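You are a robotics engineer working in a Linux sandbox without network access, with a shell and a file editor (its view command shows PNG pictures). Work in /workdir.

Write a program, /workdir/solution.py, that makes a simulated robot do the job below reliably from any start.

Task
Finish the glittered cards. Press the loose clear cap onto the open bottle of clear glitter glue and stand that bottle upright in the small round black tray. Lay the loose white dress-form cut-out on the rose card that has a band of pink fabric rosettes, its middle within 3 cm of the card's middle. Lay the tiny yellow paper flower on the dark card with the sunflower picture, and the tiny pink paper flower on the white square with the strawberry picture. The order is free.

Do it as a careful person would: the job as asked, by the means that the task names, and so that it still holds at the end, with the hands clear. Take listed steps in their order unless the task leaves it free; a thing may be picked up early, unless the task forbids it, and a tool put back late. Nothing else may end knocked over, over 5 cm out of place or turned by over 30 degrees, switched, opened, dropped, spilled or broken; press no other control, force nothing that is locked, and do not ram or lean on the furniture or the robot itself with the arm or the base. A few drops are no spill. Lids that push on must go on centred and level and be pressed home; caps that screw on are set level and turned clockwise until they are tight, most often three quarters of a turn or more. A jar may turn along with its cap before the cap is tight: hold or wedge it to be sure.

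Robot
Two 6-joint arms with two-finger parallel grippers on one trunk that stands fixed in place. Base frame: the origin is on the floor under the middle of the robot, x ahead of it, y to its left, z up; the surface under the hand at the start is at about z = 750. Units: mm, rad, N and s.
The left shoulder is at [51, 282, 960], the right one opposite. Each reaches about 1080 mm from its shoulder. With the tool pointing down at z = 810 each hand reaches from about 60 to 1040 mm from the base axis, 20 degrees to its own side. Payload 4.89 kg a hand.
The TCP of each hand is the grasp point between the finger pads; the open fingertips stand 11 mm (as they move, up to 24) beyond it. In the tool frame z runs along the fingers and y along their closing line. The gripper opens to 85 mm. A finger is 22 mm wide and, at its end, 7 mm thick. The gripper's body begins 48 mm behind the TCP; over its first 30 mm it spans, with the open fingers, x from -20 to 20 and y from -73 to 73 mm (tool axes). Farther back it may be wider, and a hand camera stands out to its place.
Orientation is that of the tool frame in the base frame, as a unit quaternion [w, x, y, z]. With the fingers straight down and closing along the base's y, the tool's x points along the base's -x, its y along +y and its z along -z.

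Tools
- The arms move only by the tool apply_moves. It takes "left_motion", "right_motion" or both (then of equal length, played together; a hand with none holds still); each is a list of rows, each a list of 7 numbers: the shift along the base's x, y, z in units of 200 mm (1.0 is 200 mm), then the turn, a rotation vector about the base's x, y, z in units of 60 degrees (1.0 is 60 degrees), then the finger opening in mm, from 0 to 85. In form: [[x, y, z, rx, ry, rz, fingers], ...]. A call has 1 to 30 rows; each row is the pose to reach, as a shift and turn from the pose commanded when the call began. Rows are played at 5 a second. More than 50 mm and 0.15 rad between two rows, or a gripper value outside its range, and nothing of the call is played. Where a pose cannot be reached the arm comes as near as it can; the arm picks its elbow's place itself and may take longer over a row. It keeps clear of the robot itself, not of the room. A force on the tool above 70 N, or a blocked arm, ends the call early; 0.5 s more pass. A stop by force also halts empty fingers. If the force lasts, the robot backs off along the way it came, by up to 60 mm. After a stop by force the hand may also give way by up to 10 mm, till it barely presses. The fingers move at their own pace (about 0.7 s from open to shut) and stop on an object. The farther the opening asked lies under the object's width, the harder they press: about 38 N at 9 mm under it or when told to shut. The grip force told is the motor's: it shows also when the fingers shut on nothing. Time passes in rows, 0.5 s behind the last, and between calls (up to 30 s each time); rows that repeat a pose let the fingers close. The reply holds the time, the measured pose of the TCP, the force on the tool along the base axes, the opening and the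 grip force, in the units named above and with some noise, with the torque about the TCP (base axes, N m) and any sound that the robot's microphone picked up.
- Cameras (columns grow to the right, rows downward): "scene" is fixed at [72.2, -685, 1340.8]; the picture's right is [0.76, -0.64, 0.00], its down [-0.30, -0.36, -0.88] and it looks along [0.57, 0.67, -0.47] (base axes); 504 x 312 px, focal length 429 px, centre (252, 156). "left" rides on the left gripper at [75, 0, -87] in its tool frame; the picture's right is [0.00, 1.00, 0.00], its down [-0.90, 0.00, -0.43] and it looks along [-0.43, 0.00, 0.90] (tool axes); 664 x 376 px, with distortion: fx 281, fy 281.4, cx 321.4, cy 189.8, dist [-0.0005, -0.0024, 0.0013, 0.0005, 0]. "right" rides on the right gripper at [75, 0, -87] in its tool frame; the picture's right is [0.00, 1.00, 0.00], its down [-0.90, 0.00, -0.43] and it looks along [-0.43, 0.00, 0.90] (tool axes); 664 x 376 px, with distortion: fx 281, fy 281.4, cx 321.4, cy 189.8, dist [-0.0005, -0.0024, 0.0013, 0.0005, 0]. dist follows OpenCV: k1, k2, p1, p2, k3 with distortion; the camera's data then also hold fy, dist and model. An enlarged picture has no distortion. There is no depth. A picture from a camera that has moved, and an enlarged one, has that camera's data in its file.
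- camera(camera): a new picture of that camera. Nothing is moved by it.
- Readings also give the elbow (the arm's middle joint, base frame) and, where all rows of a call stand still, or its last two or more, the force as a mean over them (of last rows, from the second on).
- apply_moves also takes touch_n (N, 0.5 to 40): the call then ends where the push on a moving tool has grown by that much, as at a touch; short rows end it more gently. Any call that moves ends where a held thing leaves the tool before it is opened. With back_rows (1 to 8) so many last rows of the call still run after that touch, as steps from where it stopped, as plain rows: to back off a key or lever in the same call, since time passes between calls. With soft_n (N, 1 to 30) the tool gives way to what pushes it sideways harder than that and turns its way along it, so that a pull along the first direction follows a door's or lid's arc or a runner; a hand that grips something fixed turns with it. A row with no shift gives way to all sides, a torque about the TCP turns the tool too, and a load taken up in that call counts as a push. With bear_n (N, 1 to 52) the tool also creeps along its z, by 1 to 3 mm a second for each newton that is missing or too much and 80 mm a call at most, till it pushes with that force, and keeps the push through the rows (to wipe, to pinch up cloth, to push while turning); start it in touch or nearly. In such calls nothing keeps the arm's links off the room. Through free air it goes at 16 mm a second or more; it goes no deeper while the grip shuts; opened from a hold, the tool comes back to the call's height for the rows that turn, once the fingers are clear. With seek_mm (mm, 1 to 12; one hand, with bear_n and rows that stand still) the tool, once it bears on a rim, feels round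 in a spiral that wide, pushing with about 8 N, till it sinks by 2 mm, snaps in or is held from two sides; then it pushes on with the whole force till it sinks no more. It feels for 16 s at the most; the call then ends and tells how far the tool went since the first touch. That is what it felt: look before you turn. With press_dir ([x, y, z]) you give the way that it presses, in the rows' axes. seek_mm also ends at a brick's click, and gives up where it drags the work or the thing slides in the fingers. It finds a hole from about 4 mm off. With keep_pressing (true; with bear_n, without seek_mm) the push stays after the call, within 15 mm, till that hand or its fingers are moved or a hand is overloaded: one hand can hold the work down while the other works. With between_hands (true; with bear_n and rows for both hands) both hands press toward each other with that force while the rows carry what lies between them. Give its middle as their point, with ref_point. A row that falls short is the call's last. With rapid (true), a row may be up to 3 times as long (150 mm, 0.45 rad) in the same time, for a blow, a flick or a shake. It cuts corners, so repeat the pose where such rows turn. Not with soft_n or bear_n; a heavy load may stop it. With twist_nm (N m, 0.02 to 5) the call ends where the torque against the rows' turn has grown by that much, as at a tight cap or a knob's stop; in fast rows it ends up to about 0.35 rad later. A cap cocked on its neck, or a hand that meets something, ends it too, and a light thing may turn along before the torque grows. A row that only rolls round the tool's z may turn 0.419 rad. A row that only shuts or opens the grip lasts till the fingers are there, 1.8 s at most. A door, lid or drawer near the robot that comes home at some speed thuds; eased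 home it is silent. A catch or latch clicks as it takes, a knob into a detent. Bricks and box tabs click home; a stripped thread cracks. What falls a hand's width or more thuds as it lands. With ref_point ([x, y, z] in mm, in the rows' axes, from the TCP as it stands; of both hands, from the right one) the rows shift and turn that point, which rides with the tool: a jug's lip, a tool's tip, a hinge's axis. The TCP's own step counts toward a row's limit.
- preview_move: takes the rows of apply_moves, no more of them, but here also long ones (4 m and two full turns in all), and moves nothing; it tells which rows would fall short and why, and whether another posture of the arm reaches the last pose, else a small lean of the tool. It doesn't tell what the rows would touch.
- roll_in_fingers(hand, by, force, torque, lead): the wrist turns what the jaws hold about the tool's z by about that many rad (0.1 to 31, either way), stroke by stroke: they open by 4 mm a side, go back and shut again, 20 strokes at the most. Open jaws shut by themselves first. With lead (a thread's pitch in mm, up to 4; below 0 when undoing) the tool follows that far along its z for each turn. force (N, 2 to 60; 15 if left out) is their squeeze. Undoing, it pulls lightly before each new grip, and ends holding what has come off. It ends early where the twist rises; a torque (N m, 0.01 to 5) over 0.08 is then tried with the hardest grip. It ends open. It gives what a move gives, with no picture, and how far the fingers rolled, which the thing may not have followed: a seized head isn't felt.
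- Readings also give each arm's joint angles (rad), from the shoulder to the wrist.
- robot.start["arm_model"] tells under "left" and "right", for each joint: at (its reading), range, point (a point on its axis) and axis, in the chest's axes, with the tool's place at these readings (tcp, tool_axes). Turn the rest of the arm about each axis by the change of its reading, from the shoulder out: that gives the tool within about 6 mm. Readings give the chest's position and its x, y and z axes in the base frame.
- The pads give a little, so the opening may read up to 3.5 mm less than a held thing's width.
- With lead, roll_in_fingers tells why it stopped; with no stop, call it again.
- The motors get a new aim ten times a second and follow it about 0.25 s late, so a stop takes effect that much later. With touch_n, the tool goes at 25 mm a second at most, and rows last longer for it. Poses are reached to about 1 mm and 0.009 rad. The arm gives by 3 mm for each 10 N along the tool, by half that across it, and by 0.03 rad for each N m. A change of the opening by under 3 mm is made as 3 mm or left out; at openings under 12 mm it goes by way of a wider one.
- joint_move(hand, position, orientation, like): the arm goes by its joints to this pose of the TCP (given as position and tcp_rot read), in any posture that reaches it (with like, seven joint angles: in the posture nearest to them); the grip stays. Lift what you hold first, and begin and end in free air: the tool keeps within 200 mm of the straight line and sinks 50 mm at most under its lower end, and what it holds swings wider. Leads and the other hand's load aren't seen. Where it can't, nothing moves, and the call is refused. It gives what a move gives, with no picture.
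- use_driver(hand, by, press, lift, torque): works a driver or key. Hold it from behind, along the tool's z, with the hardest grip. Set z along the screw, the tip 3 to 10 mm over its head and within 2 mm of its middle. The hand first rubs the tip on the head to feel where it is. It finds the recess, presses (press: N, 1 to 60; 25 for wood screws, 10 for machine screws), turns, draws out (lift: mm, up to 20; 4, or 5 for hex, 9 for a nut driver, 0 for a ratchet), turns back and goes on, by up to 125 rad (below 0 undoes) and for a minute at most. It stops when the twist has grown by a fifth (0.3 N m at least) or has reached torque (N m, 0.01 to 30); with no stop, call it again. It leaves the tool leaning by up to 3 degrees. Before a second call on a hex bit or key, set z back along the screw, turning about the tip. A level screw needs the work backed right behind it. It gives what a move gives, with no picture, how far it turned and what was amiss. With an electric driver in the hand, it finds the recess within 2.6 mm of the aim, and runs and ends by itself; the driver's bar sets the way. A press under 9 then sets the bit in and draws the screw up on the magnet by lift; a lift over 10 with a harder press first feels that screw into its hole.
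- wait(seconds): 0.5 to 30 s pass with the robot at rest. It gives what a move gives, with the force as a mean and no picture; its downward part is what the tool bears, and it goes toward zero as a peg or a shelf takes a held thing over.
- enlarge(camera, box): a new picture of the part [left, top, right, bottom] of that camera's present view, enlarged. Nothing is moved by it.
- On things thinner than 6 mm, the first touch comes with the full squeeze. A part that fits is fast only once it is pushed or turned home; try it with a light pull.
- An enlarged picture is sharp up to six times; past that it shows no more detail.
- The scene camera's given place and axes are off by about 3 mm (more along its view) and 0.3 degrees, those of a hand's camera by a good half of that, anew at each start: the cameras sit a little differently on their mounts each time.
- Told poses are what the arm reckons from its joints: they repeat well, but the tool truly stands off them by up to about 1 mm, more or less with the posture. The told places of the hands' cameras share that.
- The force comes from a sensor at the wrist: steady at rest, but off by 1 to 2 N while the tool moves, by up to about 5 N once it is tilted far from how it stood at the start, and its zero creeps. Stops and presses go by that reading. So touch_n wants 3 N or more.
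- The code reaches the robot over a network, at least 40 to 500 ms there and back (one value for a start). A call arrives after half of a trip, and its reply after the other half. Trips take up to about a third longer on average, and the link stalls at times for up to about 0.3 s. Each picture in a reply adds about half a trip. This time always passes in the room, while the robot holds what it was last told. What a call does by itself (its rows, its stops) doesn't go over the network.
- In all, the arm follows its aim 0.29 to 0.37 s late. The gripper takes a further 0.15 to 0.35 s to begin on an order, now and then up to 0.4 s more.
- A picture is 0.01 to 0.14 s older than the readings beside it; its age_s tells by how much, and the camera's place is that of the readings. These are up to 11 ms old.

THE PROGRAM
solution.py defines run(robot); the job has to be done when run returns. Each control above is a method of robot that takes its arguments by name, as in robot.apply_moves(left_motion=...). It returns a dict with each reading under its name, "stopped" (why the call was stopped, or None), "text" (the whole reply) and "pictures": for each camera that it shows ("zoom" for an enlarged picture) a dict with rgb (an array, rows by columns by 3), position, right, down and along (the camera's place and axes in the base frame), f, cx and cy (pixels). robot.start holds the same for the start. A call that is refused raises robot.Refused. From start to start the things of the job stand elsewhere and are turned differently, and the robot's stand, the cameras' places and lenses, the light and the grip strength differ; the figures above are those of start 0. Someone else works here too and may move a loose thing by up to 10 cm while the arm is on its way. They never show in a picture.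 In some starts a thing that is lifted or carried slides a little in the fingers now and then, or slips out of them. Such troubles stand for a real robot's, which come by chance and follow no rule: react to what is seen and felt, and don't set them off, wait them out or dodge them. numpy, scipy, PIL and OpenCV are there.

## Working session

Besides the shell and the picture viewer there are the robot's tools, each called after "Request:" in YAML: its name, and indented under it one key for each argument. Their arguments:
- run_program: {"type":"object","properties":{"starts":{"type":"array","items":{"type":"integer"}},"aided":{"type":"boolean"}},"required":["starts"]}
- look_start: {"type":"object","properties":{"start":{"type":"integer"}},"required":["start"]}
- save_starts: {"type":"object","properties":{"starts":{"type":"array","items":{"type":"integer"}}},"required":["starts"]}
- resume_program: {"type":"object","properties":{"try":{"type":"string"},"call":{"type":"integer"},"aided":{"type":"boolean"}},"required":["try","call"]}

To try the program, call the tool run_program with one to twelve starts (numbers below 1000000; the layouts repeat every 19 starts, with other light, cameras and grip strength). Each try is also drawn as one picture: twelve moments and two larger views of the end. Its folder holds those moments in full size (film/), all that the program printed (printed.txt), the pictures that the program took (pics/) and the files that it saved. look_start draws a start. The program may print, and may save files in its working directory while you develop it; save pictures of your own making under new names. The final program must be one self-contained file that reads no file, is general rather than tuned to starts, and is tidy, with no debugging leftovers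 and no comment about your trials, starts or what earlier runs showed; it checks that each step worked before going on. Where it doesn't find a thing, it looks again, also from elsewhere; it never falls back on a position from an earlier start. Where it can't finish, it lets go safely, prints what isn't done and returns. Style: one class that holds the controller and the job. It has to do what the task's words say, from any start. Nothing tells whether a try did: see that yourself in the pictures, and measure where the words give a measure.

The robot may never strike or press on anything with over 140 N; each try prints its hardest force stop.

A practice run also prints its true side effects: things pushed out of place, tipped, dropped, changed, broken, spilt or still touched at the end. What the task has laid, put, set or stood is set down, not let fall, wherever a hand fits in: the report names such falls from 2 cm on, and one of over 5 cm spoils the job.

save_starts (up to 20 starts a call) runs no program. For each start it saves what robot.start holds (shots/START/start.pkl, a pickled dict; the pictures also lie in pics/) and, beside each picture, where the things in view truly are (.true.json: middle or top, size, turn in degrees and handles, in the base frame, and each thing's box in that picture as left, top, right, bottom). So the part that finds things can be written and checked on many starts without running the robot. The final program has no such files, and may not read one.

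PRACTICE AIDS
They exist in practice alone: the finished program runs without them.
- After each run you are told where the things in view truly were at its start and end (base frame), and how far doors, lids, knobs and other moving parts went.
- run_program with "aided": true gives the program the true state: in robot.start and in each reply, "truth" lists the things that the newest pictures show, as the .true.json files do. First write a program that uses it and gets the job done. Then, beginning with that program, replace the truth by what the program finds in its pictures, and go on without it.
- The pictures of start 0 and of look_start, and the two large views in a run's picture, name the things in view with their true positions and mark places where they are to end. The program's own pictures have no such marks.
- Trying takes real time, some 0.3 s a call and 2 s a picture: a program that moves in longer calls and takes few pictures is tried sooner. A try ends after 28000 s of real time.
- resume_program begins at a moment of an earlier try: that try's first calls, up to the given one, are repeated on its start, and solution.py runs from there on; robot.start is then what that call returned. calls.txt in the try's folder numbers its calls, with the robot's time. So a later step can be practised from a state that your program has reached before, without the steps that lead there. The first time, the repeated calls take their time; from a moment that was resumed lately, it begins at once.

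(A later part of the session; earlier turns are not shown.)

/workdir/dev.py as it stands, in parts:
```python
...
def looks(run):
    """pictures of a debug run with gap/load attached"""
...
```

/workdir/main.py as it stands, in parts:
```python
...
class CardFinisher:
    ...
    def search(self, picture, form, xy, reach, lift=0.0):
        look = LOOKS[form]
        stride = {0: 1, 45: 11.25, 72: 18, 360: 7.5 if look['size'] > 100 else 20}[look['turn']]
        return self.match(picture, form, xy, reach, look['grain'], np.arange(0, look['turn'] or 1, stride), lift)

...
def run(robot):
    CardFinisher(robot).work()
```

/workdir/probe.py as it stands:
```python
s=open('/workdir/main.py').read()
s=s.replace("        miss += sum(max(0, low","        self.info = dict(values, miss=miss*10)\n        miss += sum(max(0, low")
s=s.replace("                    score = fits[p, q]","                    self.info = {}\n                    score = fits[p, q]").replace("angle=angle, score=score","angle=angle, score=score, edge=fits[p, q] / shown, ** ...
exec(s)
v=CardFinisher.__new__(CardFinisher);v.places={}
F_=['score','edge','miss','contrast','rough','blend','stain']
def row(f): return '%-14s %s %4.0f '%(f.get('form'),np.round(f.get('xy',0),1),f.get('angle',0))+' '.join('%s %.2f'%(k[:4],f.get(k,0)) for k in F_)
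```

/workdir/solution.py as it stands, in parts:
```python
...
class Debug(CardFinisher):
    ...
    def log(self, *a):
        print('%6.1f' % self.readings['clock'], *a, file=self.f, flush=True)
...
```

```bash
cd /workdir; sed -n 280,505p main.py
```

```text
    def outline(look, angle, eye):
        """The polygons, each with its colour's index, that a thing covers in a top view taken from eye."""
        if 'patches' in look:
            return [(turned(shape, angle), index) for index, shape in enumerate(look['patches'])]
        axes = Rotation.from_euler('yz', [90, angle], degrees=True) if look['turn'] else Rotation.identity()
        middle = look['profile'][-1][0] / 2
        rings = np.array([axes.apply(np.insert(oval(0, 0, radius), 2, height - middle, 1))
                          for height, radius in look['profile']])
        flat = eye[:2] + (rings[..., :2] - eye[:2]) * (eye[2] / (eye[2] - rings[..., 2:]))
        return [(cv2.convexHull(np.vstack(flat[index:index + 2]).astype(np.float32))[:, 0], int(height > middle))
                for index, (height, _) in enumerate(look['profile'][:-1])]

    def template(self, look, angle, eye, step):
        """The thing's expected edges, and the number of the colour that each cell has (0: the ground)."""
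        shapes = self.outline(look, angle, eye)
        half = int(max(np.abs(shape).max() for shape, _ in shapes) / step) + 4
        size = 2 * half + 1
        labels = np.zeros((3 * size, 3 * size), np.uint8)
        for shape, index in shapes:
            cv2.fillPoly(labels, [np.rint((shape[:, ::-1] / step + half) * 3 + 1).astype(np.int32)], index + 1)
        paint = np.float32([DESK_COLOUR] + look['colours'])[labels]
        edges = self.edges(cv2.resize(paint, (size, size), interpolation=cv2.INTER_AREA), look, 0.5)
        edges *= (edges ** 2).sum(-1, keepdims=True)
        return edges / np.linalg.norm(edges, axis=-1).sum(), labels[1::3, 1::3]

    def likeness(self, look, patch, seen, labels):
        """How well the colours in and round a matched outline suit the thing, from 0 to 1."""
        inside = (labels > 0).astype(np.uint8)
        depth = cv2.distanceTransform(inside, cv2.DIST_L2, 3)
        core = (depth > 0.35 * depth.max()) & seen
        rim = (cv2.dilate(inside, np.ones((7, 7))) > cv2.dilate(inside, np.ones((3, 3)))) & seen
        if not core.any() or not rim.any():
            return 0.0
        parts = [((labels == index + 1) & seen, colour) for index, colour in enumerate(look['colours'])]
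        miss = sum(max(0, np.linalg.norm(self.tint(patch[part].mean(0)) - self.tint(colour)) - 0.04) ** 2
                   for part, colour in parts if part.sum() > 8)
        light, tint = np.log(patch.mean(-1) + 10), self.tint(patch)
        bright = core & (light >= np.median(light[core]))
        cells = np.insert(np.argwhere(core), 2, 1, axis=1)
        shading = cells @ np.linalg.lstsq(cells, light[core], rcond=None)[0]
        values = dict(contrast=light[core].mean() - np.median(light[rim]), rough=(light[core] - shading).std(),
                      stain=np.percentile(np.linalg.norm(tint[bright] - self.tint(look['colours'][0]), axis=-1), 85),
                      blend=(np.linalg.norm(tint[rim] - tint[core].mean(0), axis=-1) < 0.1).mean())
        miss += sum(max(0, low - values[key], values[key] - high) ** 2 for key, (low, high) in look['limits'].items())
        return np.exp(-miss / 0.03)

    def match(self, picture, form, xy, reach, step, angles, lift):
        """Places within reach of xy where the picture fits a form, the best first."""
        look = LOOKS[form]
        z = DESK_Z + look['z'] + lift
        cells = np.rint(2 * np.broadcast_to(reach, 2) / step).astype(int) + 1
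        low = xy - (cells // 2) * step
        pad = int(0.75 * look['size'] / step)
        view, seen = self.top_view(picture, low - pad * step, tuple(cells + 2 * pad), z, step)
        edges = self.edges(view, look, 1.0) * seen[..., None]
        tile = cells.max() if 'patches' in look else int(1100 / look['z'])
        found = []
        for first in np.array(list(np.ndindex(*-(-cells // tile)))) * tile:
            count = np.minimum(tile, cells - first)
            eye = picture['position'] - [*(low + (first + count // 2) * step), z]
            if 'profile' in look and np.hypot(*eye[:2]) > 1.5 * eye[2]:
                continue
            for angle in angles:
                model, labels = self.template(look, angle, eye, step)
                size = len(model)
                a, b = first + pad - size // 2
                if min(a, b) < 0:
                    continue
                fits = cv2.matchTemplate(edges[a:a + count[0] + size - 1, b:b + count[1] + size - 1], model,
                                         cv2.TM_CCORR)
                peaks = np.argwhere((fits > 0.2) & (fits >= cv2.dilate(fits, np.ones((9, 9)))))
                for p, q in sorted(peaks, key=lambda peak: -fits[tuple(peak)])[:max(5, 40 // len(angles))]:
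                    window = np.s_[a + p:a + p + size, b + q:b + q + size]
                    shown = max(0.6, np.linalg.norm(model, axis=-1)[seen[window]].sum())
                    score = fits[p, q] / shown * self.likeness(look, view[window], seen[window], labels)
                    found.append(dict(form=form, xy=low + (first + (p, q)) * step, angle=angle, score=score))
        distinct = []
        for one in sorted(found, key=lambda one: -one['score']):
            if all(np.linalg.norm(one['xy'] - other['xy']) > 15 for other in distinct):
                distinct.append(one)
        return distinct

    def search(self, picture, form, xy, reach, lift=0.0):
        look = LOOKS[form]
        stride = {0: 1, 45: 11.25, 72: 18, 360: 7.5 if look['size'] > 100 else 20}[look['turn']]
        return self.match(picture, form, xy, reach, look['grain'], np.arange(0, look['turn'] or 1, stride), lift)

    def refine(self, picture, rough, lift=0.0):
        look = LOOKS[rough['form']]
        for step, reach, spread in ((look['grain'] * 0.6, 5, 3), (look['fine'], 2, 1)):
            angles = rough['angle'] + (spread * np.arange(-3, 4) if look['turn'] else np.zeros(1))
            found = self.match(picture, rough['form'], rough['xy'], reach, step, angles, lift)
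            rough = found[0] if found else dict(rough, score=0.0)
        return rough

    # ---------------------------------------------------------------- finding things

    def look(self, hand, point=None, size=None):
        """A picture from a hand's camera: all of its view, or about size mm round a point."""
        position, rotation = self.pose(hand)
        if point is None:
            picture = self.robot.camera(camera=hand)['pictures'][hand]
        else:
            camera = dict(self.mount[hand], position=position + rotation.apply(self.mount[hand]['position']),
                          **{key: rotation.apply(self.mount[hand][key]) for key in ('right', 'down', 'along')})
            frame = np.array(camera['rgb'].shape[1::-1])
            share = np.clip(size * camera['f'] / ((point - camera['position']) @ camera['along']) / frame[1], 1 / 6, 0.9)
            corner = np.clip(self.project(camera, point) - share * frame / 2, 0, (1 - share) * frame)
            window = [int(value) for value in (*corner, *(corner + share * frame))]
            picture = self.robot.enlarge(camera=hand, box=window)['pictures']['zoom']
        return dict(picture, gap=self.readings[f'{hand}_finger_gap'], load=self.load[hand] and self.load[hand]['name'])

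    def ground(self, name, xy):
        """The height over the desk of what a thing at xy rests on."""
        heights = [height for base, (radius, height) in BASES.items() if name not in BASES and base in self.places
                   and np.linalg.norm(xy - self.places[base]['xy']) < radius]
        return max(heights, default=0)

    def is_card_trimming(self, found):
        """Whether a match is only part of the rose card, which has pink blossoms and a dress form of its own."""
        if 'rose card' not in self.places or found['form'] not in ('dress form', 'pink flower', 'yellow flower'):
            return False
        card = self.places['rose card']
        along, across = turned(found['xy'] - card['xy'], -card['angle'])
        if found['form'] == 'dress form':
            return np.hypot(along - 4, across - 24) < 14 and abs(wrapped(found['angle'] - card['angle'], 180)) < 15
        return abs(along) < 75 and abs(across) < 60 and found['score'] < 0.85

    def candidates(self, picture, name, xy, reach, lift=0.0):
        """Matches of a thing in any of its forms, the best first."""
        found = [one for form in LOOKS if form in (name, f'lying {name}')
                 for one in self.search(picture, form, xy, reach, lift)
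                 if one['xy'][0] > NEAREST_X and not self.is_card_trimming(one)]
        return sorted(found, key=lambda one: -one['score'])

    def survey(self, name):
        """Look over the desk from several sides until a thing is found, and note whatever else is missing."""
        for hand in SIDES:
            self.park(hand)
        for near, far, aside in ((340, 560, 0), (420, 540, 90), (290, 510, -90)):
            best = {}
            for x, pitch, ahead in ((near, 0, 150), (far, -20, 270)):
                for hand, side in SIDES.items():
                    self.opening[hand] = 85
                    self.move(hand, np.array([x, aside + 230 * side, SURVEY_Z]), 0, pitch)
                    picture = self.look(hand)
                    for thing in set(THINGS) - set(self.places) - self.done:
                        for one in self.candidates(picture, thing, picture['position'][:2] + (ahead, 0), (240, 400)):
                            doubts = sum(other == thing and np.linalg.norm(xy - one['xy']) < 25
                                         for other, xy in self.doubted)
                            rank = one['score'] * 0.8 ** doubts
                            if rank > max(LOOKS[one['form']]['sure'], best.get(thing, (0,))[0]):
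                                best[thing] = rank, one
            self.places.update({thing: one for thing, (_, one) in best.items()})
            if name in self.places:
                return
        raise RuntimeError(f'the {name} was not found')

    def place_of(self, name):
        if name not in self.places:
            self.survey(name)
        return self.places[name]['xy']

    def measure(self, hand, name, xy, doubt=0.75):
        """A close look for a thing that is expected at about xy; so a match counts from doubt times its sure score."""
        lift = self.ground(name, xy)
        picture = self.look(hand, np.array([*xy, DESK_Z + lift + LOOKS[name]['z']]), LOOKS[name]['size'])
        found = [self.refine(picture, rough, lift) for rough in self.candidates(picture, name, xy, 22, lift)[:2]]
        best = max(found, key=lambda one: one['score'], default=None)
        if best is None or best['score'] < doubt * LOOKS[name]['sure']:
            return None
        return dict(best, xy=best['xy'] - turned(self.bias.get(hand, (0, 0)), self.aim[hand][0]))

    def inspect(self, hand, name, yaw=0):
        """Hover over a thing and measure it; if it has been moved, look round and follow it."""
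        for _ in range(TRIES):
            xy = self.places[name]['xy']
            self.cruise(hand, xy + turned((20, 0), yaw), yaw)
            found = self.measure(hand, name, xy)
            if found and np.linalg.norm(found['xy'] - xy) < 10:
                self.places[name] = found
                return found
            found = found or next(iter(self.candidates(self.look(hand), name, xy, 150)), None)
            if not found or found['score'] < LOOKS[name]['sure']:
                break
            self.places[name] = found
        self.doubted.append((name, self.places.pop(name)['xy']))
        raise RuntimeError(f'the {name} is not where it was seen')

    def calibrate(self, hand, name):
        """Measure a thing with the hand turned two ways; the difference tells how the camera sits off its place."""
        for _ in range(TRIES):
            if hand in self.bias:
                return
            first, second = (self.inspect(hand, name, yaw)['xy'] for yaw in (-50, 50))
            bias = np.linalg.solve((turned(np.eye(2), -50) - turned(np.eye(2), 50)).T, first - second)
            if np.linalg.norm(bias) < 7:
                self.bias[hand] = bias

    def free_spot(self, hand, name):
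        """Bare desk near a thing that both hands reach, with room for a tilted hand beside the standing bottle."""
        xy = self.places[name]['xy']
        self.cruise(hand, np.array([450, np.clip(xy[1], -120, 120)]), 0)
        self.move_z(hand, SURVEY_Z)
        step, corner = 4, np.array([300, -340])
        view, seen = self.top_view(self.look(hand), corner, (90, 171), DESK_Z, step)
        points = corner + step * np.stack(np.mgrid[:90, :171], -1)
        distance = np.linalg.norm(points - xy, axis=-1)
        plain = np.linalg.norm(self.edges(view, {}, 1.0), axis=-1) < 0.8
        brown = np.linalg.norm(self.tint(cv2.GaussianBlur(view, (0, 0), 1)) - self.tint(DESK_COLOUR), axis=-1) < 0.2
        bare = seen & plain & brown | (distance < 0.45 * LOOKS[name]['size'])
        room = step * cv2.distanceTransform(bare.astype(np.uint8), cv2.DIST_L2, 5)
        cost = distance + 20 * np.maximum(0, 60 - room)
        cost += 1000 * ((abs(points[..., 0] - 470) > 90) | (abs(points[..., 1]) > 260))
        if name != 'bottle' and 'bottle' in self.places:
            cost += 20 * np.maximum(0, 120 - abs(points[..., 1] - self.places['bottle']['xy'][1]))
        return points[np.unravel_index(cost.argmin(), cost.shape)].astype(float)

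    # ---------------------------------------------------------------- handling things

    def jaw_yaw(self, name):
        """The yaw for gripping a thing: across a long one, else where the jaws keep clear of its neighbours."""
        found = self.places[name]
        if LOOKS[found['form']]['turn'] == 360:
            return wrapped(found['angle']) if abs(wrapped(found['angle'])) < 105 else wrapped(found['angle'], 180)
```

View /workdir/start0/pics/000_scene.png

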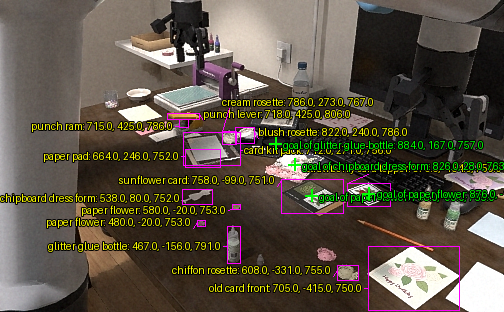

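```bash
cd /workdir; ls runs/008_start21 runs/008_start21/film; cut -c1-190 runs/008_start21/log.txt | head -150
```

```text
runs/008_start21:
calls.txt
film
film.png
log.txt
pics
printed.txt
solution.py

runs/008_start21/film:
00_0s.png
01_61s.png
02_101s.png
03_126s.png
04_181s.png
05_258s.png
06_359s.png
07_494s.png
08_679s.png
09_793s.png
10_930s.png
11_1034s.png
   0.0    TRUE lue bottle [372, -241, 791] -149.0 0; paint tray [834, 167, 757] -90.0 None; dress form [488, 80, 752] -90.0 0; rose card [775, 28, 758] -74.0 5; per flower [530, -20, 753] -9
   3.8 l 15  [279.8, 619.2, 980.3] [0.0, 0.0] F [-0.1, -0.2, 0.1] gap 85.2 0.0  
   3.8    TRUE lue bottle [838, -325, 791] -102.0 0; lue bottle [850, -385, 791] -102.0 0
   7.2 r 13  [279.4, -619.5, 980.0] [0.0, 0.0] F [-1.0, 0.6, -0.3] gap 85.2 0.1  
  10.2 l 10  [339.6, 230.4, 1019.6] [0.0, 0.0] F [-0.1, 0.0, 0.4] gap 85.2 0.0  
  10.2 look 1 left  85.2 None
  21.5 r 10  [339.2, -229.9, 1019.8] [0.0, 0.0] F [0.5, 0.2, 0.2] gap 85.2 0.2  
  21.5    TRUE r glue cap [450, -200, 760] -90.0 0
  21.5 look 2 right  85.2 None
  32.7 l 6  [559.9, 229.9, 1020.6] [0.0, 0.0] F [-0.2, -0.2, 0.7] gap 85.2 0.2  
  32.7 look 3 left  85.2 None
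  44.0 r 6  [560.6, -230.0, 1019.6] [0.0, 0.0] F [0.0, 0.7, 0.4] gap 85.2 0.1  
  44.0 look 4 right  85.2 None
  44.0 SURVEY bottle ['pink flower [429.7, -18.9] 54 0.96', 'bottle [367.6, -237.6] 0 0.88', 'yellow flower [533.3, -23.0] 54 0.93', 'dress form [488.1, 81.9] 0 0.95', 'cap [448.1, -197.1] 0
  56.0 l 13  [280.1, 619.4, 979.9] [0.0, -20.0] F [-0.5, -0.3, 0.2] gap 85.2 0.0  
  58.0 r 6  [399.9, -230.0, 875.8] [0.0, -20.0] F [-0.2, 0.2, 0.8] gap 85.2 0.1  
  60.9 r 10  [380.8, -252.9, 874.6] [0.0, 0.0] F [0.0, 0.2, 0.1] gap 85.2 0.0  
  60.9 look 5 right 130 85.2 None
  60.9    refine bottle [373.0, -238.5] 0 0.83
  60.9    refine lying bottle [381.0, -247.6] 136 0.31
  60.9    MEASURE bottle [368.0, -238.0] -> bottle [373.0, -238.5] 0 0.83
  66.3 r 19  [385.6, -223.0, 874.9] [-50.0, 0.0] F [-0.4, 0.2, 0.0] gap 85.2 0.0  
  66.3 look 6 right 130 85.2 None
  66.3    refine bottle [368.5, -240.0] 0 0.81
  66.3    refine lying bottle [379.0, -227.7] 46 0.27
  66.3    MEASURE bottle [373.0, -239.0] -> bottle [368.5, -240.0] 0 0.81
  66.3 BIAS {'right': array([-0.97905547,  2.9371664 ])}
  69.9 r 10  [468.1, -197.1, 875.1] [50.0, 0.0] F [-0.1, -0.1, -0.5] gap 85.2 0.0  
  69.9 look 7 right 65 85.2 None
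  69.9    refine cap [448.8, -197.1] 0 0.75
  69.9    refine lying cap [451.0, -194.1] 42 0.26
  69.9    MEASURE cap [448.0, -197.0] -> cap [449.8, -200.0] 0 0.75
  72.2 r 1  [450.4, -200.4, 874.4] [0.0, 0.0] F [-0.2, 0.3, -0.2] gap 30.0 0.1  
  77.1 r 20 {'touch_n': 3} [449.0, -200.1, 782.6] [0.0, 0.0] F [-0.5, 1.1, 0.3] gap 30.0 0.2  
  79.7 r 15 {'touch_n': 3} [449.9, -200.0, 773.4] [0.0, 0.0] F [-0.4, 0.6, 0.4] gap 30.0 0.1 stopped in row 9 (right hand): the force on the tool changed by as muc 
  80.8 r 1  [450.0, -200.0, 776.5] [0.0, 0.0] F [-0.2, 0.2, -0.1] gap 30.0 0.0  
  83.3 r 3  [450.0, -200.0, 776.5] [0.0, 0.0] F [-0.3, 0.3, 0.1] gap 13.7 38.8  
  83.3    TRUE r glue cap [450, -201, 762] -90.0 6
  85.1 r 5  [448.8, -199.8, 875.4] [0.0, 0.0] F [-0.4, 0.1, -0.4] gap 13.7 37.9  
  85.1    TRUE r glue cap [449, -201, 860] -90.0 6
  86.8 r 4  [389.3, -240.1, 874.0] [0.0, 0.0] F [0.4, 0.0, 0.0] gap 13.7 39.1  
  86.8    TRUE r glue cap [389, -241, 859] -90.0 6
  86.8 look 8 right 130 13.7 cap
  86.8    refine bottle [370.3, -237.9] 0 0.88
  86.8    refine lying bottle [370.3, -238.0] 186 0.25
  86.8    MEASURE bottle [369.0, -240.0] -> bottle [371.3, -240.8] 0 0.88
  88.6 r 1  [371.5, -240.7, 875.2] [0.0, 0.0] F [0.1, 0.0, 0.2] gap 13.7 38.9  
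  88.6    TRUE r glue cap [371, -242, 860] -90.0 6
  89.9 r 2 {'touch_n': 3} [371.4, -240.5, 867.0] [0.0, 0.0] F [-0.3, -0.2, 0.5] gap 13.7 38.8  
  89.9    TRUE r glue cap [371, -242, 852] -90.0 6
  94.8 r 24 {'touch_n': 3} [371.4, -241.0, 842.2] [0.0, 0.0] F [-0.2, -0.3, 2.7] gap 13.7 38.9 stopped in row 21 (right hand): the force on the tool changed by as mu 
  94.8    TRUE lue bottle [371, -241, 791] -150.0 0; r glue cap [371, -242, 827] -90.0 6
  97.3 r 8 {'bear_n': 24} [372.1, -240.8, 839.6] [0.0, -0.0] F [-2.4, 0.8, 27.0] gap 13.7 38.5  ['heard: snap']
  97.3    TRUE lue bottle [372, -241, 791] -150.0 1; r glue cap [372, -242, 825] -90.0 3
  98.8 r 3  [370.7, -240.9, 840.8] [0.0, -0.0] F [0.2, 0.5, 2.0] gap 13.7 38.8  
  98.8    TRUE lue bottle [370, -240, 792] -150.0 3; r glue cap [371, -242, 826] -90.0 3
 100.6 r 3  [370.9, -241.0, 840.8] [0.0, -0.0] F [0.0, 0.4, -0.1] gap 36.5 0.0  
 100.6    TRUE lue bottle [370, -238, 791] -150.0 0; r glue cap [370, -238, 826] -90.0 0
 102.3 r 4  [370.4, -241.0, 877.7] [0.0, -0.0] F [-0.2, 0.2, 0.3] gap 36.5 0.0  
 102.3 DELIVER bottle
 103.6 r 2  [430.8, -240.8, 874.6] [0.0, -0.0] F [-0.4, 0.1, 0.1] gap 36.5 0.2  
 106.7 r 11  [279.7, -620.2, 980.8] [0.0, 0.0] F [0.0, 0.4, -0.2] gap 36.5 0.2  
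 109.5 l 9  [399.6, 299.8, 875.1] [0.0, 0.0] F [-1.0, 0.5, 0.6] gap 85.2 0.0  
 112.7 l 12  [850.4, 164.3, 875.6] [0.0, 0.0] F [-1.4, -0.5, 0.4] gap 85.2 0.1  
 112.7    TRUE paint tray [834, 167, 761] -90.0 0
 112.7 look 9 left 140 85.2 None
 112.7    refine tray [834.5, 166.4] 1 0.87
 112.7    refine tray [848.1, 180.0] 43 0.21
 112.7    MEASURE tray [830.0, 164.0] -> tray [834.5, 166.4] 1 0.87
 117.4 l 16  [390.7, -241.2, 874.7] [0.0, 0.0] F [-0.8, 0.3, 0.1] gap 85.2 0.0  
 117.4 look 10 left 130 85.2 None
 117.4    refine bottle [372.2, -238.1] 0 0.91
 117.4    refine lying bottle [383.9, -237.4] 180 0.34
 117.4    MEASURE bottle [371.0, -241.0] -> bottle [372.2, -238.1] 0 0.91
 119.8 l 1  [372.9, -237.1, 874.8] [0.0, 0.0] F [-0.8, -0.2, 0.9] gap 50.4 0.1  
 124.1 l 17 {'touch_n': 4} [372.0, -238.6, 795.9] [0.0, 0.0] F [-1.2, -0.2, 0.8] gap 50.4 0.2  
 126.2 l 3  [371.9, -238.6, 796.0] [0.0, 0.0] F [-1.1, 0.0, 1.1] gap 25.2 37.7  
 126.2    TRUE lue bottle [370, -239, 791] -150.0 0; r glue cap [370, -239, 826] -90.0 0
 127.8 l 4  [371.7, -238.4, 831.0] [0.0, 0.0] F [-1.1, -0.1, -0.2] gap 25.2 37.4  
 127.8    TRUE lue bottle [370, -239, 826] -150.0 0; r glue cap [370, -239, 861] -90.0 0
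 134.7 l 30  [819.9, 153.1, 831.4] [0.0, 0.0] F [-1.2, 0.0, 0.0] gap 25.2 37.2  
 134.7    TRUE lue bottle [818, 153, 827] -149.0 1; r glue cap [818, 153, 861] -90.0 1
 135.8 l 1  [834.5, 166.7, 831.0] [0.0, 0.0] F [-1.2, -0.8, -0.3] gap 25.2 36.9  
 135.8    TRUE lue bottle [833, 167, 826] -150.0 0; r glue cap [833, 167, 861] -90.0 0
 135.8 look 11 left 140 25.2 bottle
 135.8    refine tray [834.1, 167.6] -1 0.83
 135.8    MEASURE tray [835.0, 166.0] -> tray [834.1, 167.6] -1 0.83
 138.1 l 5 {'touch_n': 3} [834.5, 166.6, 810.3] [0.0, 0.0] F [-0.5, -0.8, 0.4] gap 25.2 37.4  
 138.1    TRUE lue bottle [833, 167, 806] -150.0 0; r glue cap [833, 167, 840] -90.0 0
 140.5 l 20 {'touch_n': 3} [834.6, 166.8, 802.2] [0.0, 0.0] F [-0.9, -0.5, 1.0] gap 25.2 37.2 stopped in row 8 (left hand): the force on the tool changed by as much 
 140.5    TRUE lue bottle [833, 167, 798] -150.0 0; paint tray [834, 167, 756] -90.0 None; r glue cap [833, 167, 832] -90.0 0
 142.4 l 3  [834.7, 166.8, 802.2] [-0.0, 0.0] F [-1.0, -0.7, 1.3] gap 36.7 0.0  
 143.9 l 3  [834.5, 166.7, 823.0] [-0.0, 0.0] F [-0.6, -0.3, -0.2] gap 36.7 0.1  
 145.4 l 3  [834.6, 166.6, 874.5] [-0.0, 0.0] F [-0.7, -0.3, -0.1] gap 36.7 0.1  
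 147.1 l 1  [853.5, 166.5, 874.4] [-0.0, 0.0] F [-0.9, -0.1, 0.7] gap 85.2 0.1  
 147.1 look 12 left 140 85.2 None
 147.1    refine tray [843.7, 189.6] 26 0.00
 147.1    refine tray [849.7, 144.4] 34 0.00
 147.1    MEASURE tray [835.0, 166.0] -> None
 147.1 look 13 left  85.2 None
 147.1 TROUBLE RuntimeError('the tray is not where it was seen')
 147.1 DELIVER bottle
 151.1 l 11  [430.0, 167.0, 875.0] [0.0, 0.0] F [-0.2, -0.5, 0.4] gap 85.2 0.1  
 154.6 l 13  [280.3, 619.3, 980.8] [0.0, 0.0] F [-0.7, -0.7, 0.4] gap 85.2 0.1  
 157.5 l 10  [339.9, 229.9, 1019.2] [0.0, 0.0] F [-0.5, 0.4, 0.3] gap 85.2 0.1  
 157.5 look 14 left  85.2 None
 160.9 r 10  [339.3, -229.9, 1020.5] [0.0, 0.0] F [-0.8, 0.3, 0.0] gap 85.2 0.0  
 160.9 look 15 right  85.2 None
 163.3 l 6  [559.9, 230.3, 1020.5] [0.0, 0.0] F [-0.2, 0.0, 0.7] gap 85.2 0.1  
 163.3 look 16 left  85.2 None
 166.0 r 6  [560.9, -230.5, 1019.7] [0.0, 0.0] F [0.1, -0.2, 0.8] gap 85.2 0.1  
 166.0 look 17 right  85.2 None
 168.3 l 5  [420.0, 319.1, 1020.2] [0.0, -20.0] F [-0.9, -0.4, 0.4] gap 85.2 0.0  
 168.3 look 18 left  85.2 None
 170.7 r 5  [419.9, -140.2, 1020.3] [0.0, -20.0] F [-0.1, 0.5, 0.2] gap 85.2 0.0  
 170.7 look 19 right  85.2 None
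 173.2 l 4  [540.3, 320.1, 1020.0] [0.0, 0.0] F [-0.1, 0.5, 0.3] gap 85.2 0.1  
 173.2 look 20 left  85.2 None
 175.3 r 4  [539.4, -140.2, 1019.2] [0.0, 0.0] F [-0.4, 0.8, 0.6] gap 85.2 0.1  
 175.3 look 21 right  85.2 None
 178.2 l 8  [289.7, 140.7, 1019.4] [0.0, -20.0] F [-0.3, -0.5, 0.5] gap 85.2 0.1  
 178.2 look 22 left  85.2 None
 181.1 r 8  [289.4, -319.0, 1020.3] [0.0, -20.0] F [0.0, 0.4, 0.2] gap 85.2 0.1  
 181.1 look 23 right  85.2 None
 183.6 l 6  [509.6, 140.4, 1020.0] [0.0, 0.0] F [-0.3, -0.4, 0.5] gap 85.2 0.1  
 183.6 look 24 left  85.2 None
 186.2 r 6  [510.4, -320.4, 1020.2] [0.0, 0.0] F [-0.7, 0.6, 0.3] gap 85.2 0.1  
 186.2 look 25 right  85.2 None
 186.2 SURVEY tray ['pink flower [429.7, -18.9] 54 0.96', 'bottle [834.5, 166.4] 0 0.91', 'yellow flower [533.3, -23.0] 54 0.93', 'dress form [488.1, 81.9] 0 0.95', 'rose card [775.6, 26.3] 
 186.2 TROUBLE RuntimeError('the tray was not found')
 186.2 DELIVER bottle
 190.3 l 14  [280.3, 619.1, 980.4] [0.0, -20.0] F [-0.3, -0.8, -0.1] gap 85.2 0.1  
 193.2 r 10  [279.8, -619.6, 980.0] [0.0, -20.0] F [-0.2, 0.1, 0.0] gap 85.2 0.0  
 196.3 l 10  [339.5, 230.2, 1020.3] [0.0, 0.0] F [-0.8, 0.3, 0.3] gap 85.2 0.1  
 196.3 look 26 left  85.2 None
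 199.6 r 10  [339.3, -229.8, 1020.5] [0.0, 0.0] F [-0.1, -0.2, 0.2] gap 85.2 0.1  
 199.6 look 27 right  85.2 None
 202.1 l 6  [559.7, 229.8, 1019.6] [0.0, 0.0] F [-0.1, 0.2, 0.8] gap 85.2 0.1  
 202.1 look 28 left  85.2 None
 204.7 r 6  [560.1, -229.7, 1020.2] [0.0, 0.0] F [-0.2, 0.3, 0.8] gap 85.2 0.1  
 204.7 look 29 right  85.2 None
 207.0 l 5  [419.7, 319.7, 1019.9] [0.0, -20.0] F [-0.7, -0.3, 0.9] gap 85.2 0.0  
 207.0 look 30 left  85.2 None
 209.3 r 5  [419.9, -140.9, 1020.3] [0.0, -20.0] F [-0.2, 0.2, 0.0] gap 85.2 0.1  
 209.3 look 31 right  85.2 None
 211.4 l 4  [539.8, 320.2, 1020.6] [0.0, 0.0] F [0.1, -0.1, 0.3] gap 85.2 0.0  
 211.4 look 32 left  85.2 None
 213.6 r 4  [540.1, -139.9, 1020.2] [0.0, 0.0] F [-0.6, 0.5, 0.8] gap 85.2 0.1  
 213.6 look 33 right  85.2 None
 216.7 l 8  [289.5, 140.2, 1019.5] [0.0, -20.0] F [-1.0, 0.7, 0.8] gap 85.2 0.1  
```

```bash
cd /workdir; cat mont.py; python -c "
from dev import *
L=looks('008_start21')
print([ (p['n'],p['file']) for p in L if p['n'] in (11,12,13)])
import subprocess
subprocess.run(['python','mont.py','/tmp/a.png','2','0.9']+[p['file'] for p in L if p['n'] in (9,11,12,13)])
"; grep -n "TROUBLE\|DELIVER" runs/008_start27/log.txt | grep -v "tray\|DELIVER bottle" | cut -c1-150 | head -30
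```

```text
import sys,glob
from PIL import Image,ImageDraw
def mont(files,out,cols=2,scale=1):
    ims=[Image.open(f).convert('RGB') for f in files]
    ims=[i.resize((int(i.width*scale),int(i.height*scale)),Image.LANCZOS) if scale!=1 else i for i in ims]
    w=max(i.width for i in ims);h=max(i.height for i in ims)
    M=Image.new('RGB',(w*cols,h*((len(ims)+cols-1)//cols)))
    for k,(i,f) in enumerate(zip(ims,files)):
        M.paste(i,(k%cols*w,k//cols*h));ImageDraw.Draw(M).text((k%cols*w+3,k//cols*h+2),'/'.join(f.split('/')[-3:]),fill=(0,255,0))
    M.save(out)
if __name__=='__main__':
    mont(sys.argv[4:],sys.argv[1],int(sys.argv[2]),float(sys.argv[3]))
[(11, 'runs/008_start21/pics/064_zoom.png'), (12, 'runs/008_start21/pics/072_zoom.png'), (13, 'runs/008_start21/pics/073_left.png')]
364: 518.9 DELIVER dress form
387: 550.4 TROUBLE RuntimeError('the dress form slipped out of the fingers')
392: 554.7 DELIVER dress form
416: 560.7 TROUBLE RuntimeError('the dress form is not where it was seen')
417: 560.7 DELIVER dress form
446: 612.5 TROUBLE RuntimeError('the dress form was not found')
447: 612.5 DELIVER dress form
475: 661.3 TROUBLE RuntimeError('the dress form was not found')
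476: 661.3 DELIVER dress form
504: 709.6 TROUBLE RuntimeError('the dress form was not found')
505: 709.6 DELIVER dress form
533: 757.8 TROUBLE RuntimeError('the dress form was not found')
534: 757.8 DELIVER dress form
562: 806.2 TROUBLE RuntimeError('the dress form was not found')
563: 806.2 DELIVER dress form
591: 855.2 TROUBLE RuntimeError('the dress form was not found')
592: 855.2 DELIVER dress form
620: 904.1 TROUBLE RuntimeError('the dress form was not found')
621: 904.1 DELIVER dress form
649: 953.1 TROUBLE RuntimeError('the dress form was not found')
650: 953.1 DELIVER yellow flower
694: 997.9 DELIVER pink flower
1024:1527.0 DELIVER dress form
1052:1575.0 TROUBLE RuntimeError('the dress form was not found')
1053:1575.0 DELIVER dress form
1081:1623.7 TROUBLE RuntimeError('the dress form was not found')
1082:1623.7 DELIVER dress form
1110:1672.9 TROUBLE RuntimeError('the dress form was not found')
1111:1672.9 DELIVER dress form
1139:1720.7 TROUBLE RuntimeError('the dress form was not found')
```

View /tmp/a.png

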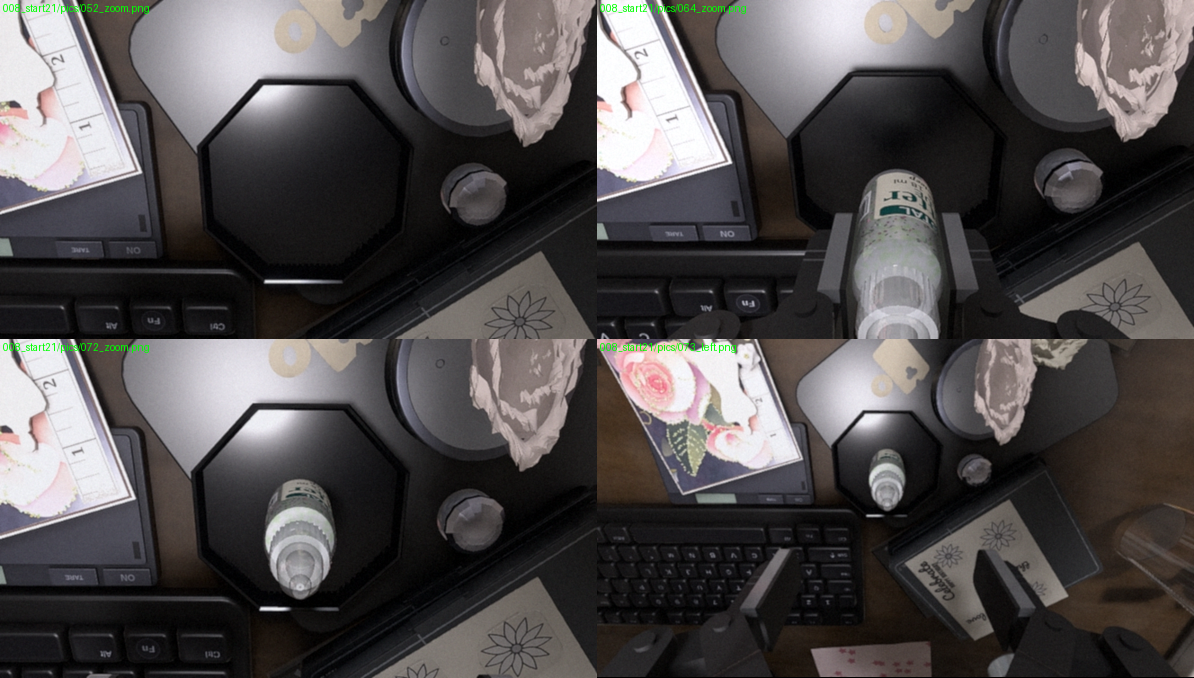

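```bash
cd /workdir; for n in "pink flower" "yellow flower" "dress form" "cap" "bottle" "tray" "rose card" "sunflower card" "strawberry square"; do echo "== $n"; grep -h "MEASURE $n" runs/00[78]*/log.txt | sed 's/.*MEASURE [a-z ]*//' | awk '{x=$1; gsub(/[\[,]/,"",x); printf "%d:%s ", x, $NF}'; echo; done
```

```text
== pink flower
477:0.87 876:0.84 430:0.88 824:0.76 430:0.89 825:0.83 826:0.82 378:0.87 529:None 492:0.83 776:0.73 778:0.74 381:0.89 775:0.88 776:0.88 377:0.90 775:0.86 777:0.84 431:0.87 825:0.82 824:0.83 381:0.91 774:0.81 773:0.81 
== yellow flower
581:0.96 581:None 713:0.97 759:0.93 533:0.96 706:0.93 533:0.96 708:0.92 707:0.92 479:0.96 659:0.93 660:0.94 482:0.95 657:0.93 657:0.92 485:0.96 658:0.93 657:0.93 535:0.97 708:0.93 709:0.93 479:0.94 657:0.93 658:0.93 
== dress form
539:0.94 837:0.78 489:0.96 787:0.78 488:0.97 788:0.78 788:0.79 435:0.96 622:None 568:0.93 732:0.74 731:0.75 439:0.94 733:0.74 733:0.75 441:0.96 706:None 706:None 660:0.78 739:0.75 737:0.75 487:0.96 795:None 795:None 439:0.92 736:0.76 736:0.75 
== cap
500:0.63 499:0.67 453:0.77 448:0.80 448:0.75 400:0.63 398:0.59 397:0.67 450:0.75 401:0.66 
== bottle
465:0.92 466:0.92 468:0.92 464:0.92 468:0.90 465:0.90 466:0.91 466:0.90 466:0.90 465:0.91 466:0.90 460:0.90 459:0.91 461:0.88 457:0.90 459:0.86 459:0.87 459:0.87 459:0.88 459:0.89 459:0.87 459:0.86 459:0.87 368:0.83 373:0.81 369:0.88 371:0.91 320:0.95 323:0.94 320:0.93 322:0.92 593:None 539:0.80 461:0.92 461:0.93 463:0.92 463:0.87 389:None 373:0.94 373:0.93 373:0.94 375:0.94 376:0.90 313:0.92 314:0.91 314:0.92 313:0.85 348:0.94 348:0.92 350:0.93 348:0.87 
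== tray
876:None 880:None 154:None 151:None 832:None 832:None 225:None 157:None 825:0.59 834:None 830:0.87 835:0.83 835:None 778:0.83 780:0.80 780:0.82 780:None 779:0.85 783:0.83 783:None 778:0.88 785:0.83 785:None 832:0.87 834:0.83 834:None 783:0.80 784:0.83 784:None 
== rose card
820:0.67 826:0.70 826:0.70 775:0.67 775:0.80 775:0.61 776:0.67 777:0.77 777:0.68 777:0.68 720:0.65 721:0.65 721:0.74 721:0.65 721:0.65 719:0.66 722:0.75 722:0.64 724:0.64 716:0.65 726:0.67 726:0.63 728:0.63 728:0.77 728:0.67 728:0.67 775:0.64 775:0.64 777:0.64 720:0.66 725:0.73 725:0.65 725:0.66 
== sunflower card
758:0.90 758:0.87 759:0.87 759:0.81 703:0.88 706:0.87 706:0.81 706:0.89 708:0.91 708:0.81 708:0.82 654:0.87 659:0.89 659:0.79 658:0.79 655:0.85 657:0.88 657:0.80 657:0.80 654:0.88 658:0.90 658:0.80 657:0.80 708:0.89 708:0.90 708:0.82 708:0.82 658:0.87 657:0.87 657:0.79 657:0.80 
== strawberry square
874:0.47 876:0.44 876:0.40 827:0.55 824:0.58 824:0.54 822:0.45 825:0.63 825:0.54 826:0.54 773:0.54 775:0.63 776:0.41 776:0.44 776:0.41 772:0.60 775:0.51 775:0.48 775:0.48 770:0.51 775:0.64 775:0.61 776:0.57 825:0.56 825:0.48 825:0.34 825:0.33 775:0.43 774:0.41 774:0.64 774:0.57 
```

```bash
cd /workdir; cat > ev4.py <<'EOF'
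# false positives of the small things over all wide pictures + zooms of debug runs
import sys,time
from dev import *
from probe import *
names=sys.argv[2:]
OFF={}
for run in sys.argv[1].split(','):
    t=[l for l in open(f'runs/{run}/log.txt') if 'paint tray [' in l][0]
    o=np.array(eval(t.split('paint tray ')[1].split(']')[0]+']'))[:2]-[884,167]
    L=looks(run); done=set()
    for name in names:
        res=[]
        for p in L[:40]:
            if p['size']: continue
            key=(name,tuple(np.round(p['position'],-1)))
            if key in done: continue
            done.add(key)
            F=v.search(p,name,p['position'][:2]+[170,0],(260,400))
            res+=[dict(f,xy=f['xy']-o,n=p['n']) for f in F[:6] if f['xy'][0]>235]
        shown=[]
        print(run,name)
        for f in sorted(res,key=lambda f:-f['score']):
            if all(np.linalg.norm(f['xy']-s)>25 for s in shown) and len(shown)<6 and f['score']>0.3:
                shown.append(f['xy']);print('   ',f['n'],row(f))
EOF
time python ev4.py 008_start21,008_start26 "dress form" "pink flower" "yellow flower"
```

```text
008_start21 dress form
    19 dress form     [536.4  81.1]    0 scor 0.97 edge 0.97 miss 0.00 cont 1.33 roug 0.01 blen 0.00 stai 0.02
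    20 dress form     [870.5 231.8]    8 scor 0.56 edge 0.57 miss 0.00 cont 0.24 roug 0.06 blen 0.96 stai 0.04
    3 dress form     [726.1 375.3]  172 scor 0.56 edge 0.61 miss 0.00 cont 1.19 roug 0.09 blen 0.37 stai 0.03
    24 dress form     [ 845.6 -180.4]  270 scor 0.55 edge 0.60 miss 0.00 cont 0.84 roug 0.09 blen 0.29 stai 0.09
    3 dress form     [940.1 565.3]  172 scor 0.54 edge 0.58 miss 0.00 cont 0.39 roug 0.09 blen 0.89 stai 0.02
    20 dress form     [908.5 149.8]  142 scor 0.54 edge 0.65 miss 0.00 cont 1.27 roug 0.11 blen 0.55 stai 0.09
008_start21 pink flower
    23 pink flower    [479.5 -18.3]   54 scor 0.97 edge 0.97 miss 0.00 cont 1.15 roug 0.06 blen 0.00 stai 0.06
    13 pink flower    [1122.7  114.2]   36 scor 0.59 edge 0.60 miss 0.00 cont 0.07 roug 0.10 blen 0.14 stai 0.12
    22 pink flower    [599.9 491.8]   54 scor 0.41 edge 0.54 miss 0.02 cont 0.90 roug 0.11 blen 0.38 stai 0.11
    21 pink flower    [766.5  53. ]   36 scor 0.39 edge 0.58 miss 0.00 cont 0.18 roug 0.03 blen 0.41 stai 0.09
    20 pink flower    [872.9  28.2]   18 scor 0.39 edge 0.65 miss 0.03 cont -0.07 roug 0.06 blen 0.41 stai 0.19
    2 pink flower    [ 499.7 -197.7]    0 scor 0.35 edge 0.69 miss 0.20 cont 0.54 roug 0.10 blen 0.00 stai 0.21
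008_start21 yellow flower
    24 yellow flower  [584.  -21.2]   54 scor 0.98 edge 0.98 miss 0.00 cont 1.06 roug 0.04 blen 0.12 stai 0.02
    4 yellow flower  [ 714.5 -161.2]    0 scor 0.40 edge 0.67 miss 0.14 cont 0.81 roug 0.01 blen 0.34 stai 0.18
    25 yellow flower  [ 740.7 -657.6]   18 scor 0.40 edge 0.59 miss 0.05 cont 0.81 roug 0.17 blen 0.38 stai 0.12
008_start26 dress form
    21 dress form     [540.8  79.6]    0 scor 0.97 edge 0.97 miss 0.00 cont 1.33 roug 0.01 blen 0.00 stai 0.04
    1 dress form     [ 493.1 -132.9]  292 scor 0.68 edge 0.70 miss 0.01 cont 1.05 roug 0.07 blen 0.18 stai 0.10
    17 dress form     [712.4 380.7]  338 scor 0.66 edge 0.75 miss 0.00 cont 1.13 roug 0.10 blen 0.51 stai 0.04
    4 dress form     [ 947.7 -343.8]  158 scor 0.63 edge 0.64 miss 0.00 cont 0.84 roug 0.06 blen 0.42 stai 0.10
    24 dress form     [912.3 196.5]   45 scor 0.60 edge 0.67 miss 0.01 cont 0.67 roug 0.09 blen 0.76 stai 0.08
    16 dress form     [821.   42.7]   15 scor 0.58 edge 0.58 miss 0.00 cont 0.13 roug 0.00 blen 0.65 stai 0.04
008_start26 pink flower
    17 pink flower    [482.8 -22.1]   54 scor 0.97 edge 0.97 miss 0.00 cont 1.13 roug 0.04 blen 0.02 stai 0.07
    16 pink flower    [1149.   155.9]   36 scor 0.63 edge 0.64 miss 0.00 cont -0.21 roug 0.10 blen 0.00 stai 0.10
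    16 pink flower    [1125.   113.9]   36 scor 0.61 edge 0.62 miss 0.01 cont 0.02 roug 0.09 blen 0.12 stai 0.14
    16 pink flower    [844.2  -4.9]    0 scor 0.56 edge 0.64 miss 0.04 cont 0.08 roug 0.06 blen 0.23 stai 0.21
    2 pink flower    [ 585.4 -490.7]   36 scor 0.47 edge 0.60 miss 0.01 cont 0.77 roug 0.08 blen 0.38 stai 0.09
    25 pink flower    [601.7 495.1]   36 scor 0.35 edge 0.53 miss 0.01 cont 0.91 roug 0.15 blen 0.41 stai 0.10
008_start26 yellow flower
    21 yellow flower  [583.6 -21.2]   54 scor 0.97 edge 0.97 miss 0.00 cont 1.07 roug 0.04 blen 0.11 stai 0.05
    4 yellow flower  [ 711.7 -163.8]   18 scor 0.54 edge 0.72 miss 0.09 cont 0.71 roug 0.03 blen 0.29 stai 0.15
    6 yellow flower  [ 759.2 -166.7]   54 scor 0.45 edge 0.64 miss 0.11 cont 0.69 roug 0.09 blen 0.31 stai 0.17
    4 yellow flower  [942.1 157.8]    0 scor 0.34 edge 0.67 miss 0.20 cont 0.15 roug 0.04 blen 0.10 stai 0.19
real	0m35.260s
user	0m34.712s
sys	0m0.589s
```

```bash
cd /workdir; grep -n "dress form \[" runs/008_start27/log.txt | grep TRUE | sed 's/.*dress form/dress/' | cut -c1-45 | tail -3;  grep "TRUE" runs/008_start26/log.txt | grep -o "^ *[0-9.]*\|dress form [^;]*" | grep -B1 dress | grep -v "^--" | paste - - | head -40
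```

```text
dress [706, 64, 767] -74.0 23
dress [707, 64, 767] -73.0 22
dress [708, 64, 767] -73.0 14
   0.0	dress form [438, 80, 752] -90.0 0
 534.5	dress form [438, 79, 786] -90.0 0
 538.1	dress form [657, 32, 767] -78.0 9
 546.2	dress form [657, 32, 767] -78.0 10
 563.7	dress form [656, 32, 766] -82.0 11
 565.1	dress form [656, 32, 789] -82.0 11
 567.0	dress form [735, 17, 790] -79.0 11
 569.4	dress form [735, 17, 774] -79.0 12
 572.0	dress form [735, 17, 766] -79.0 11
 573.9	dress form [735, 16, 762] -81.0 5
```

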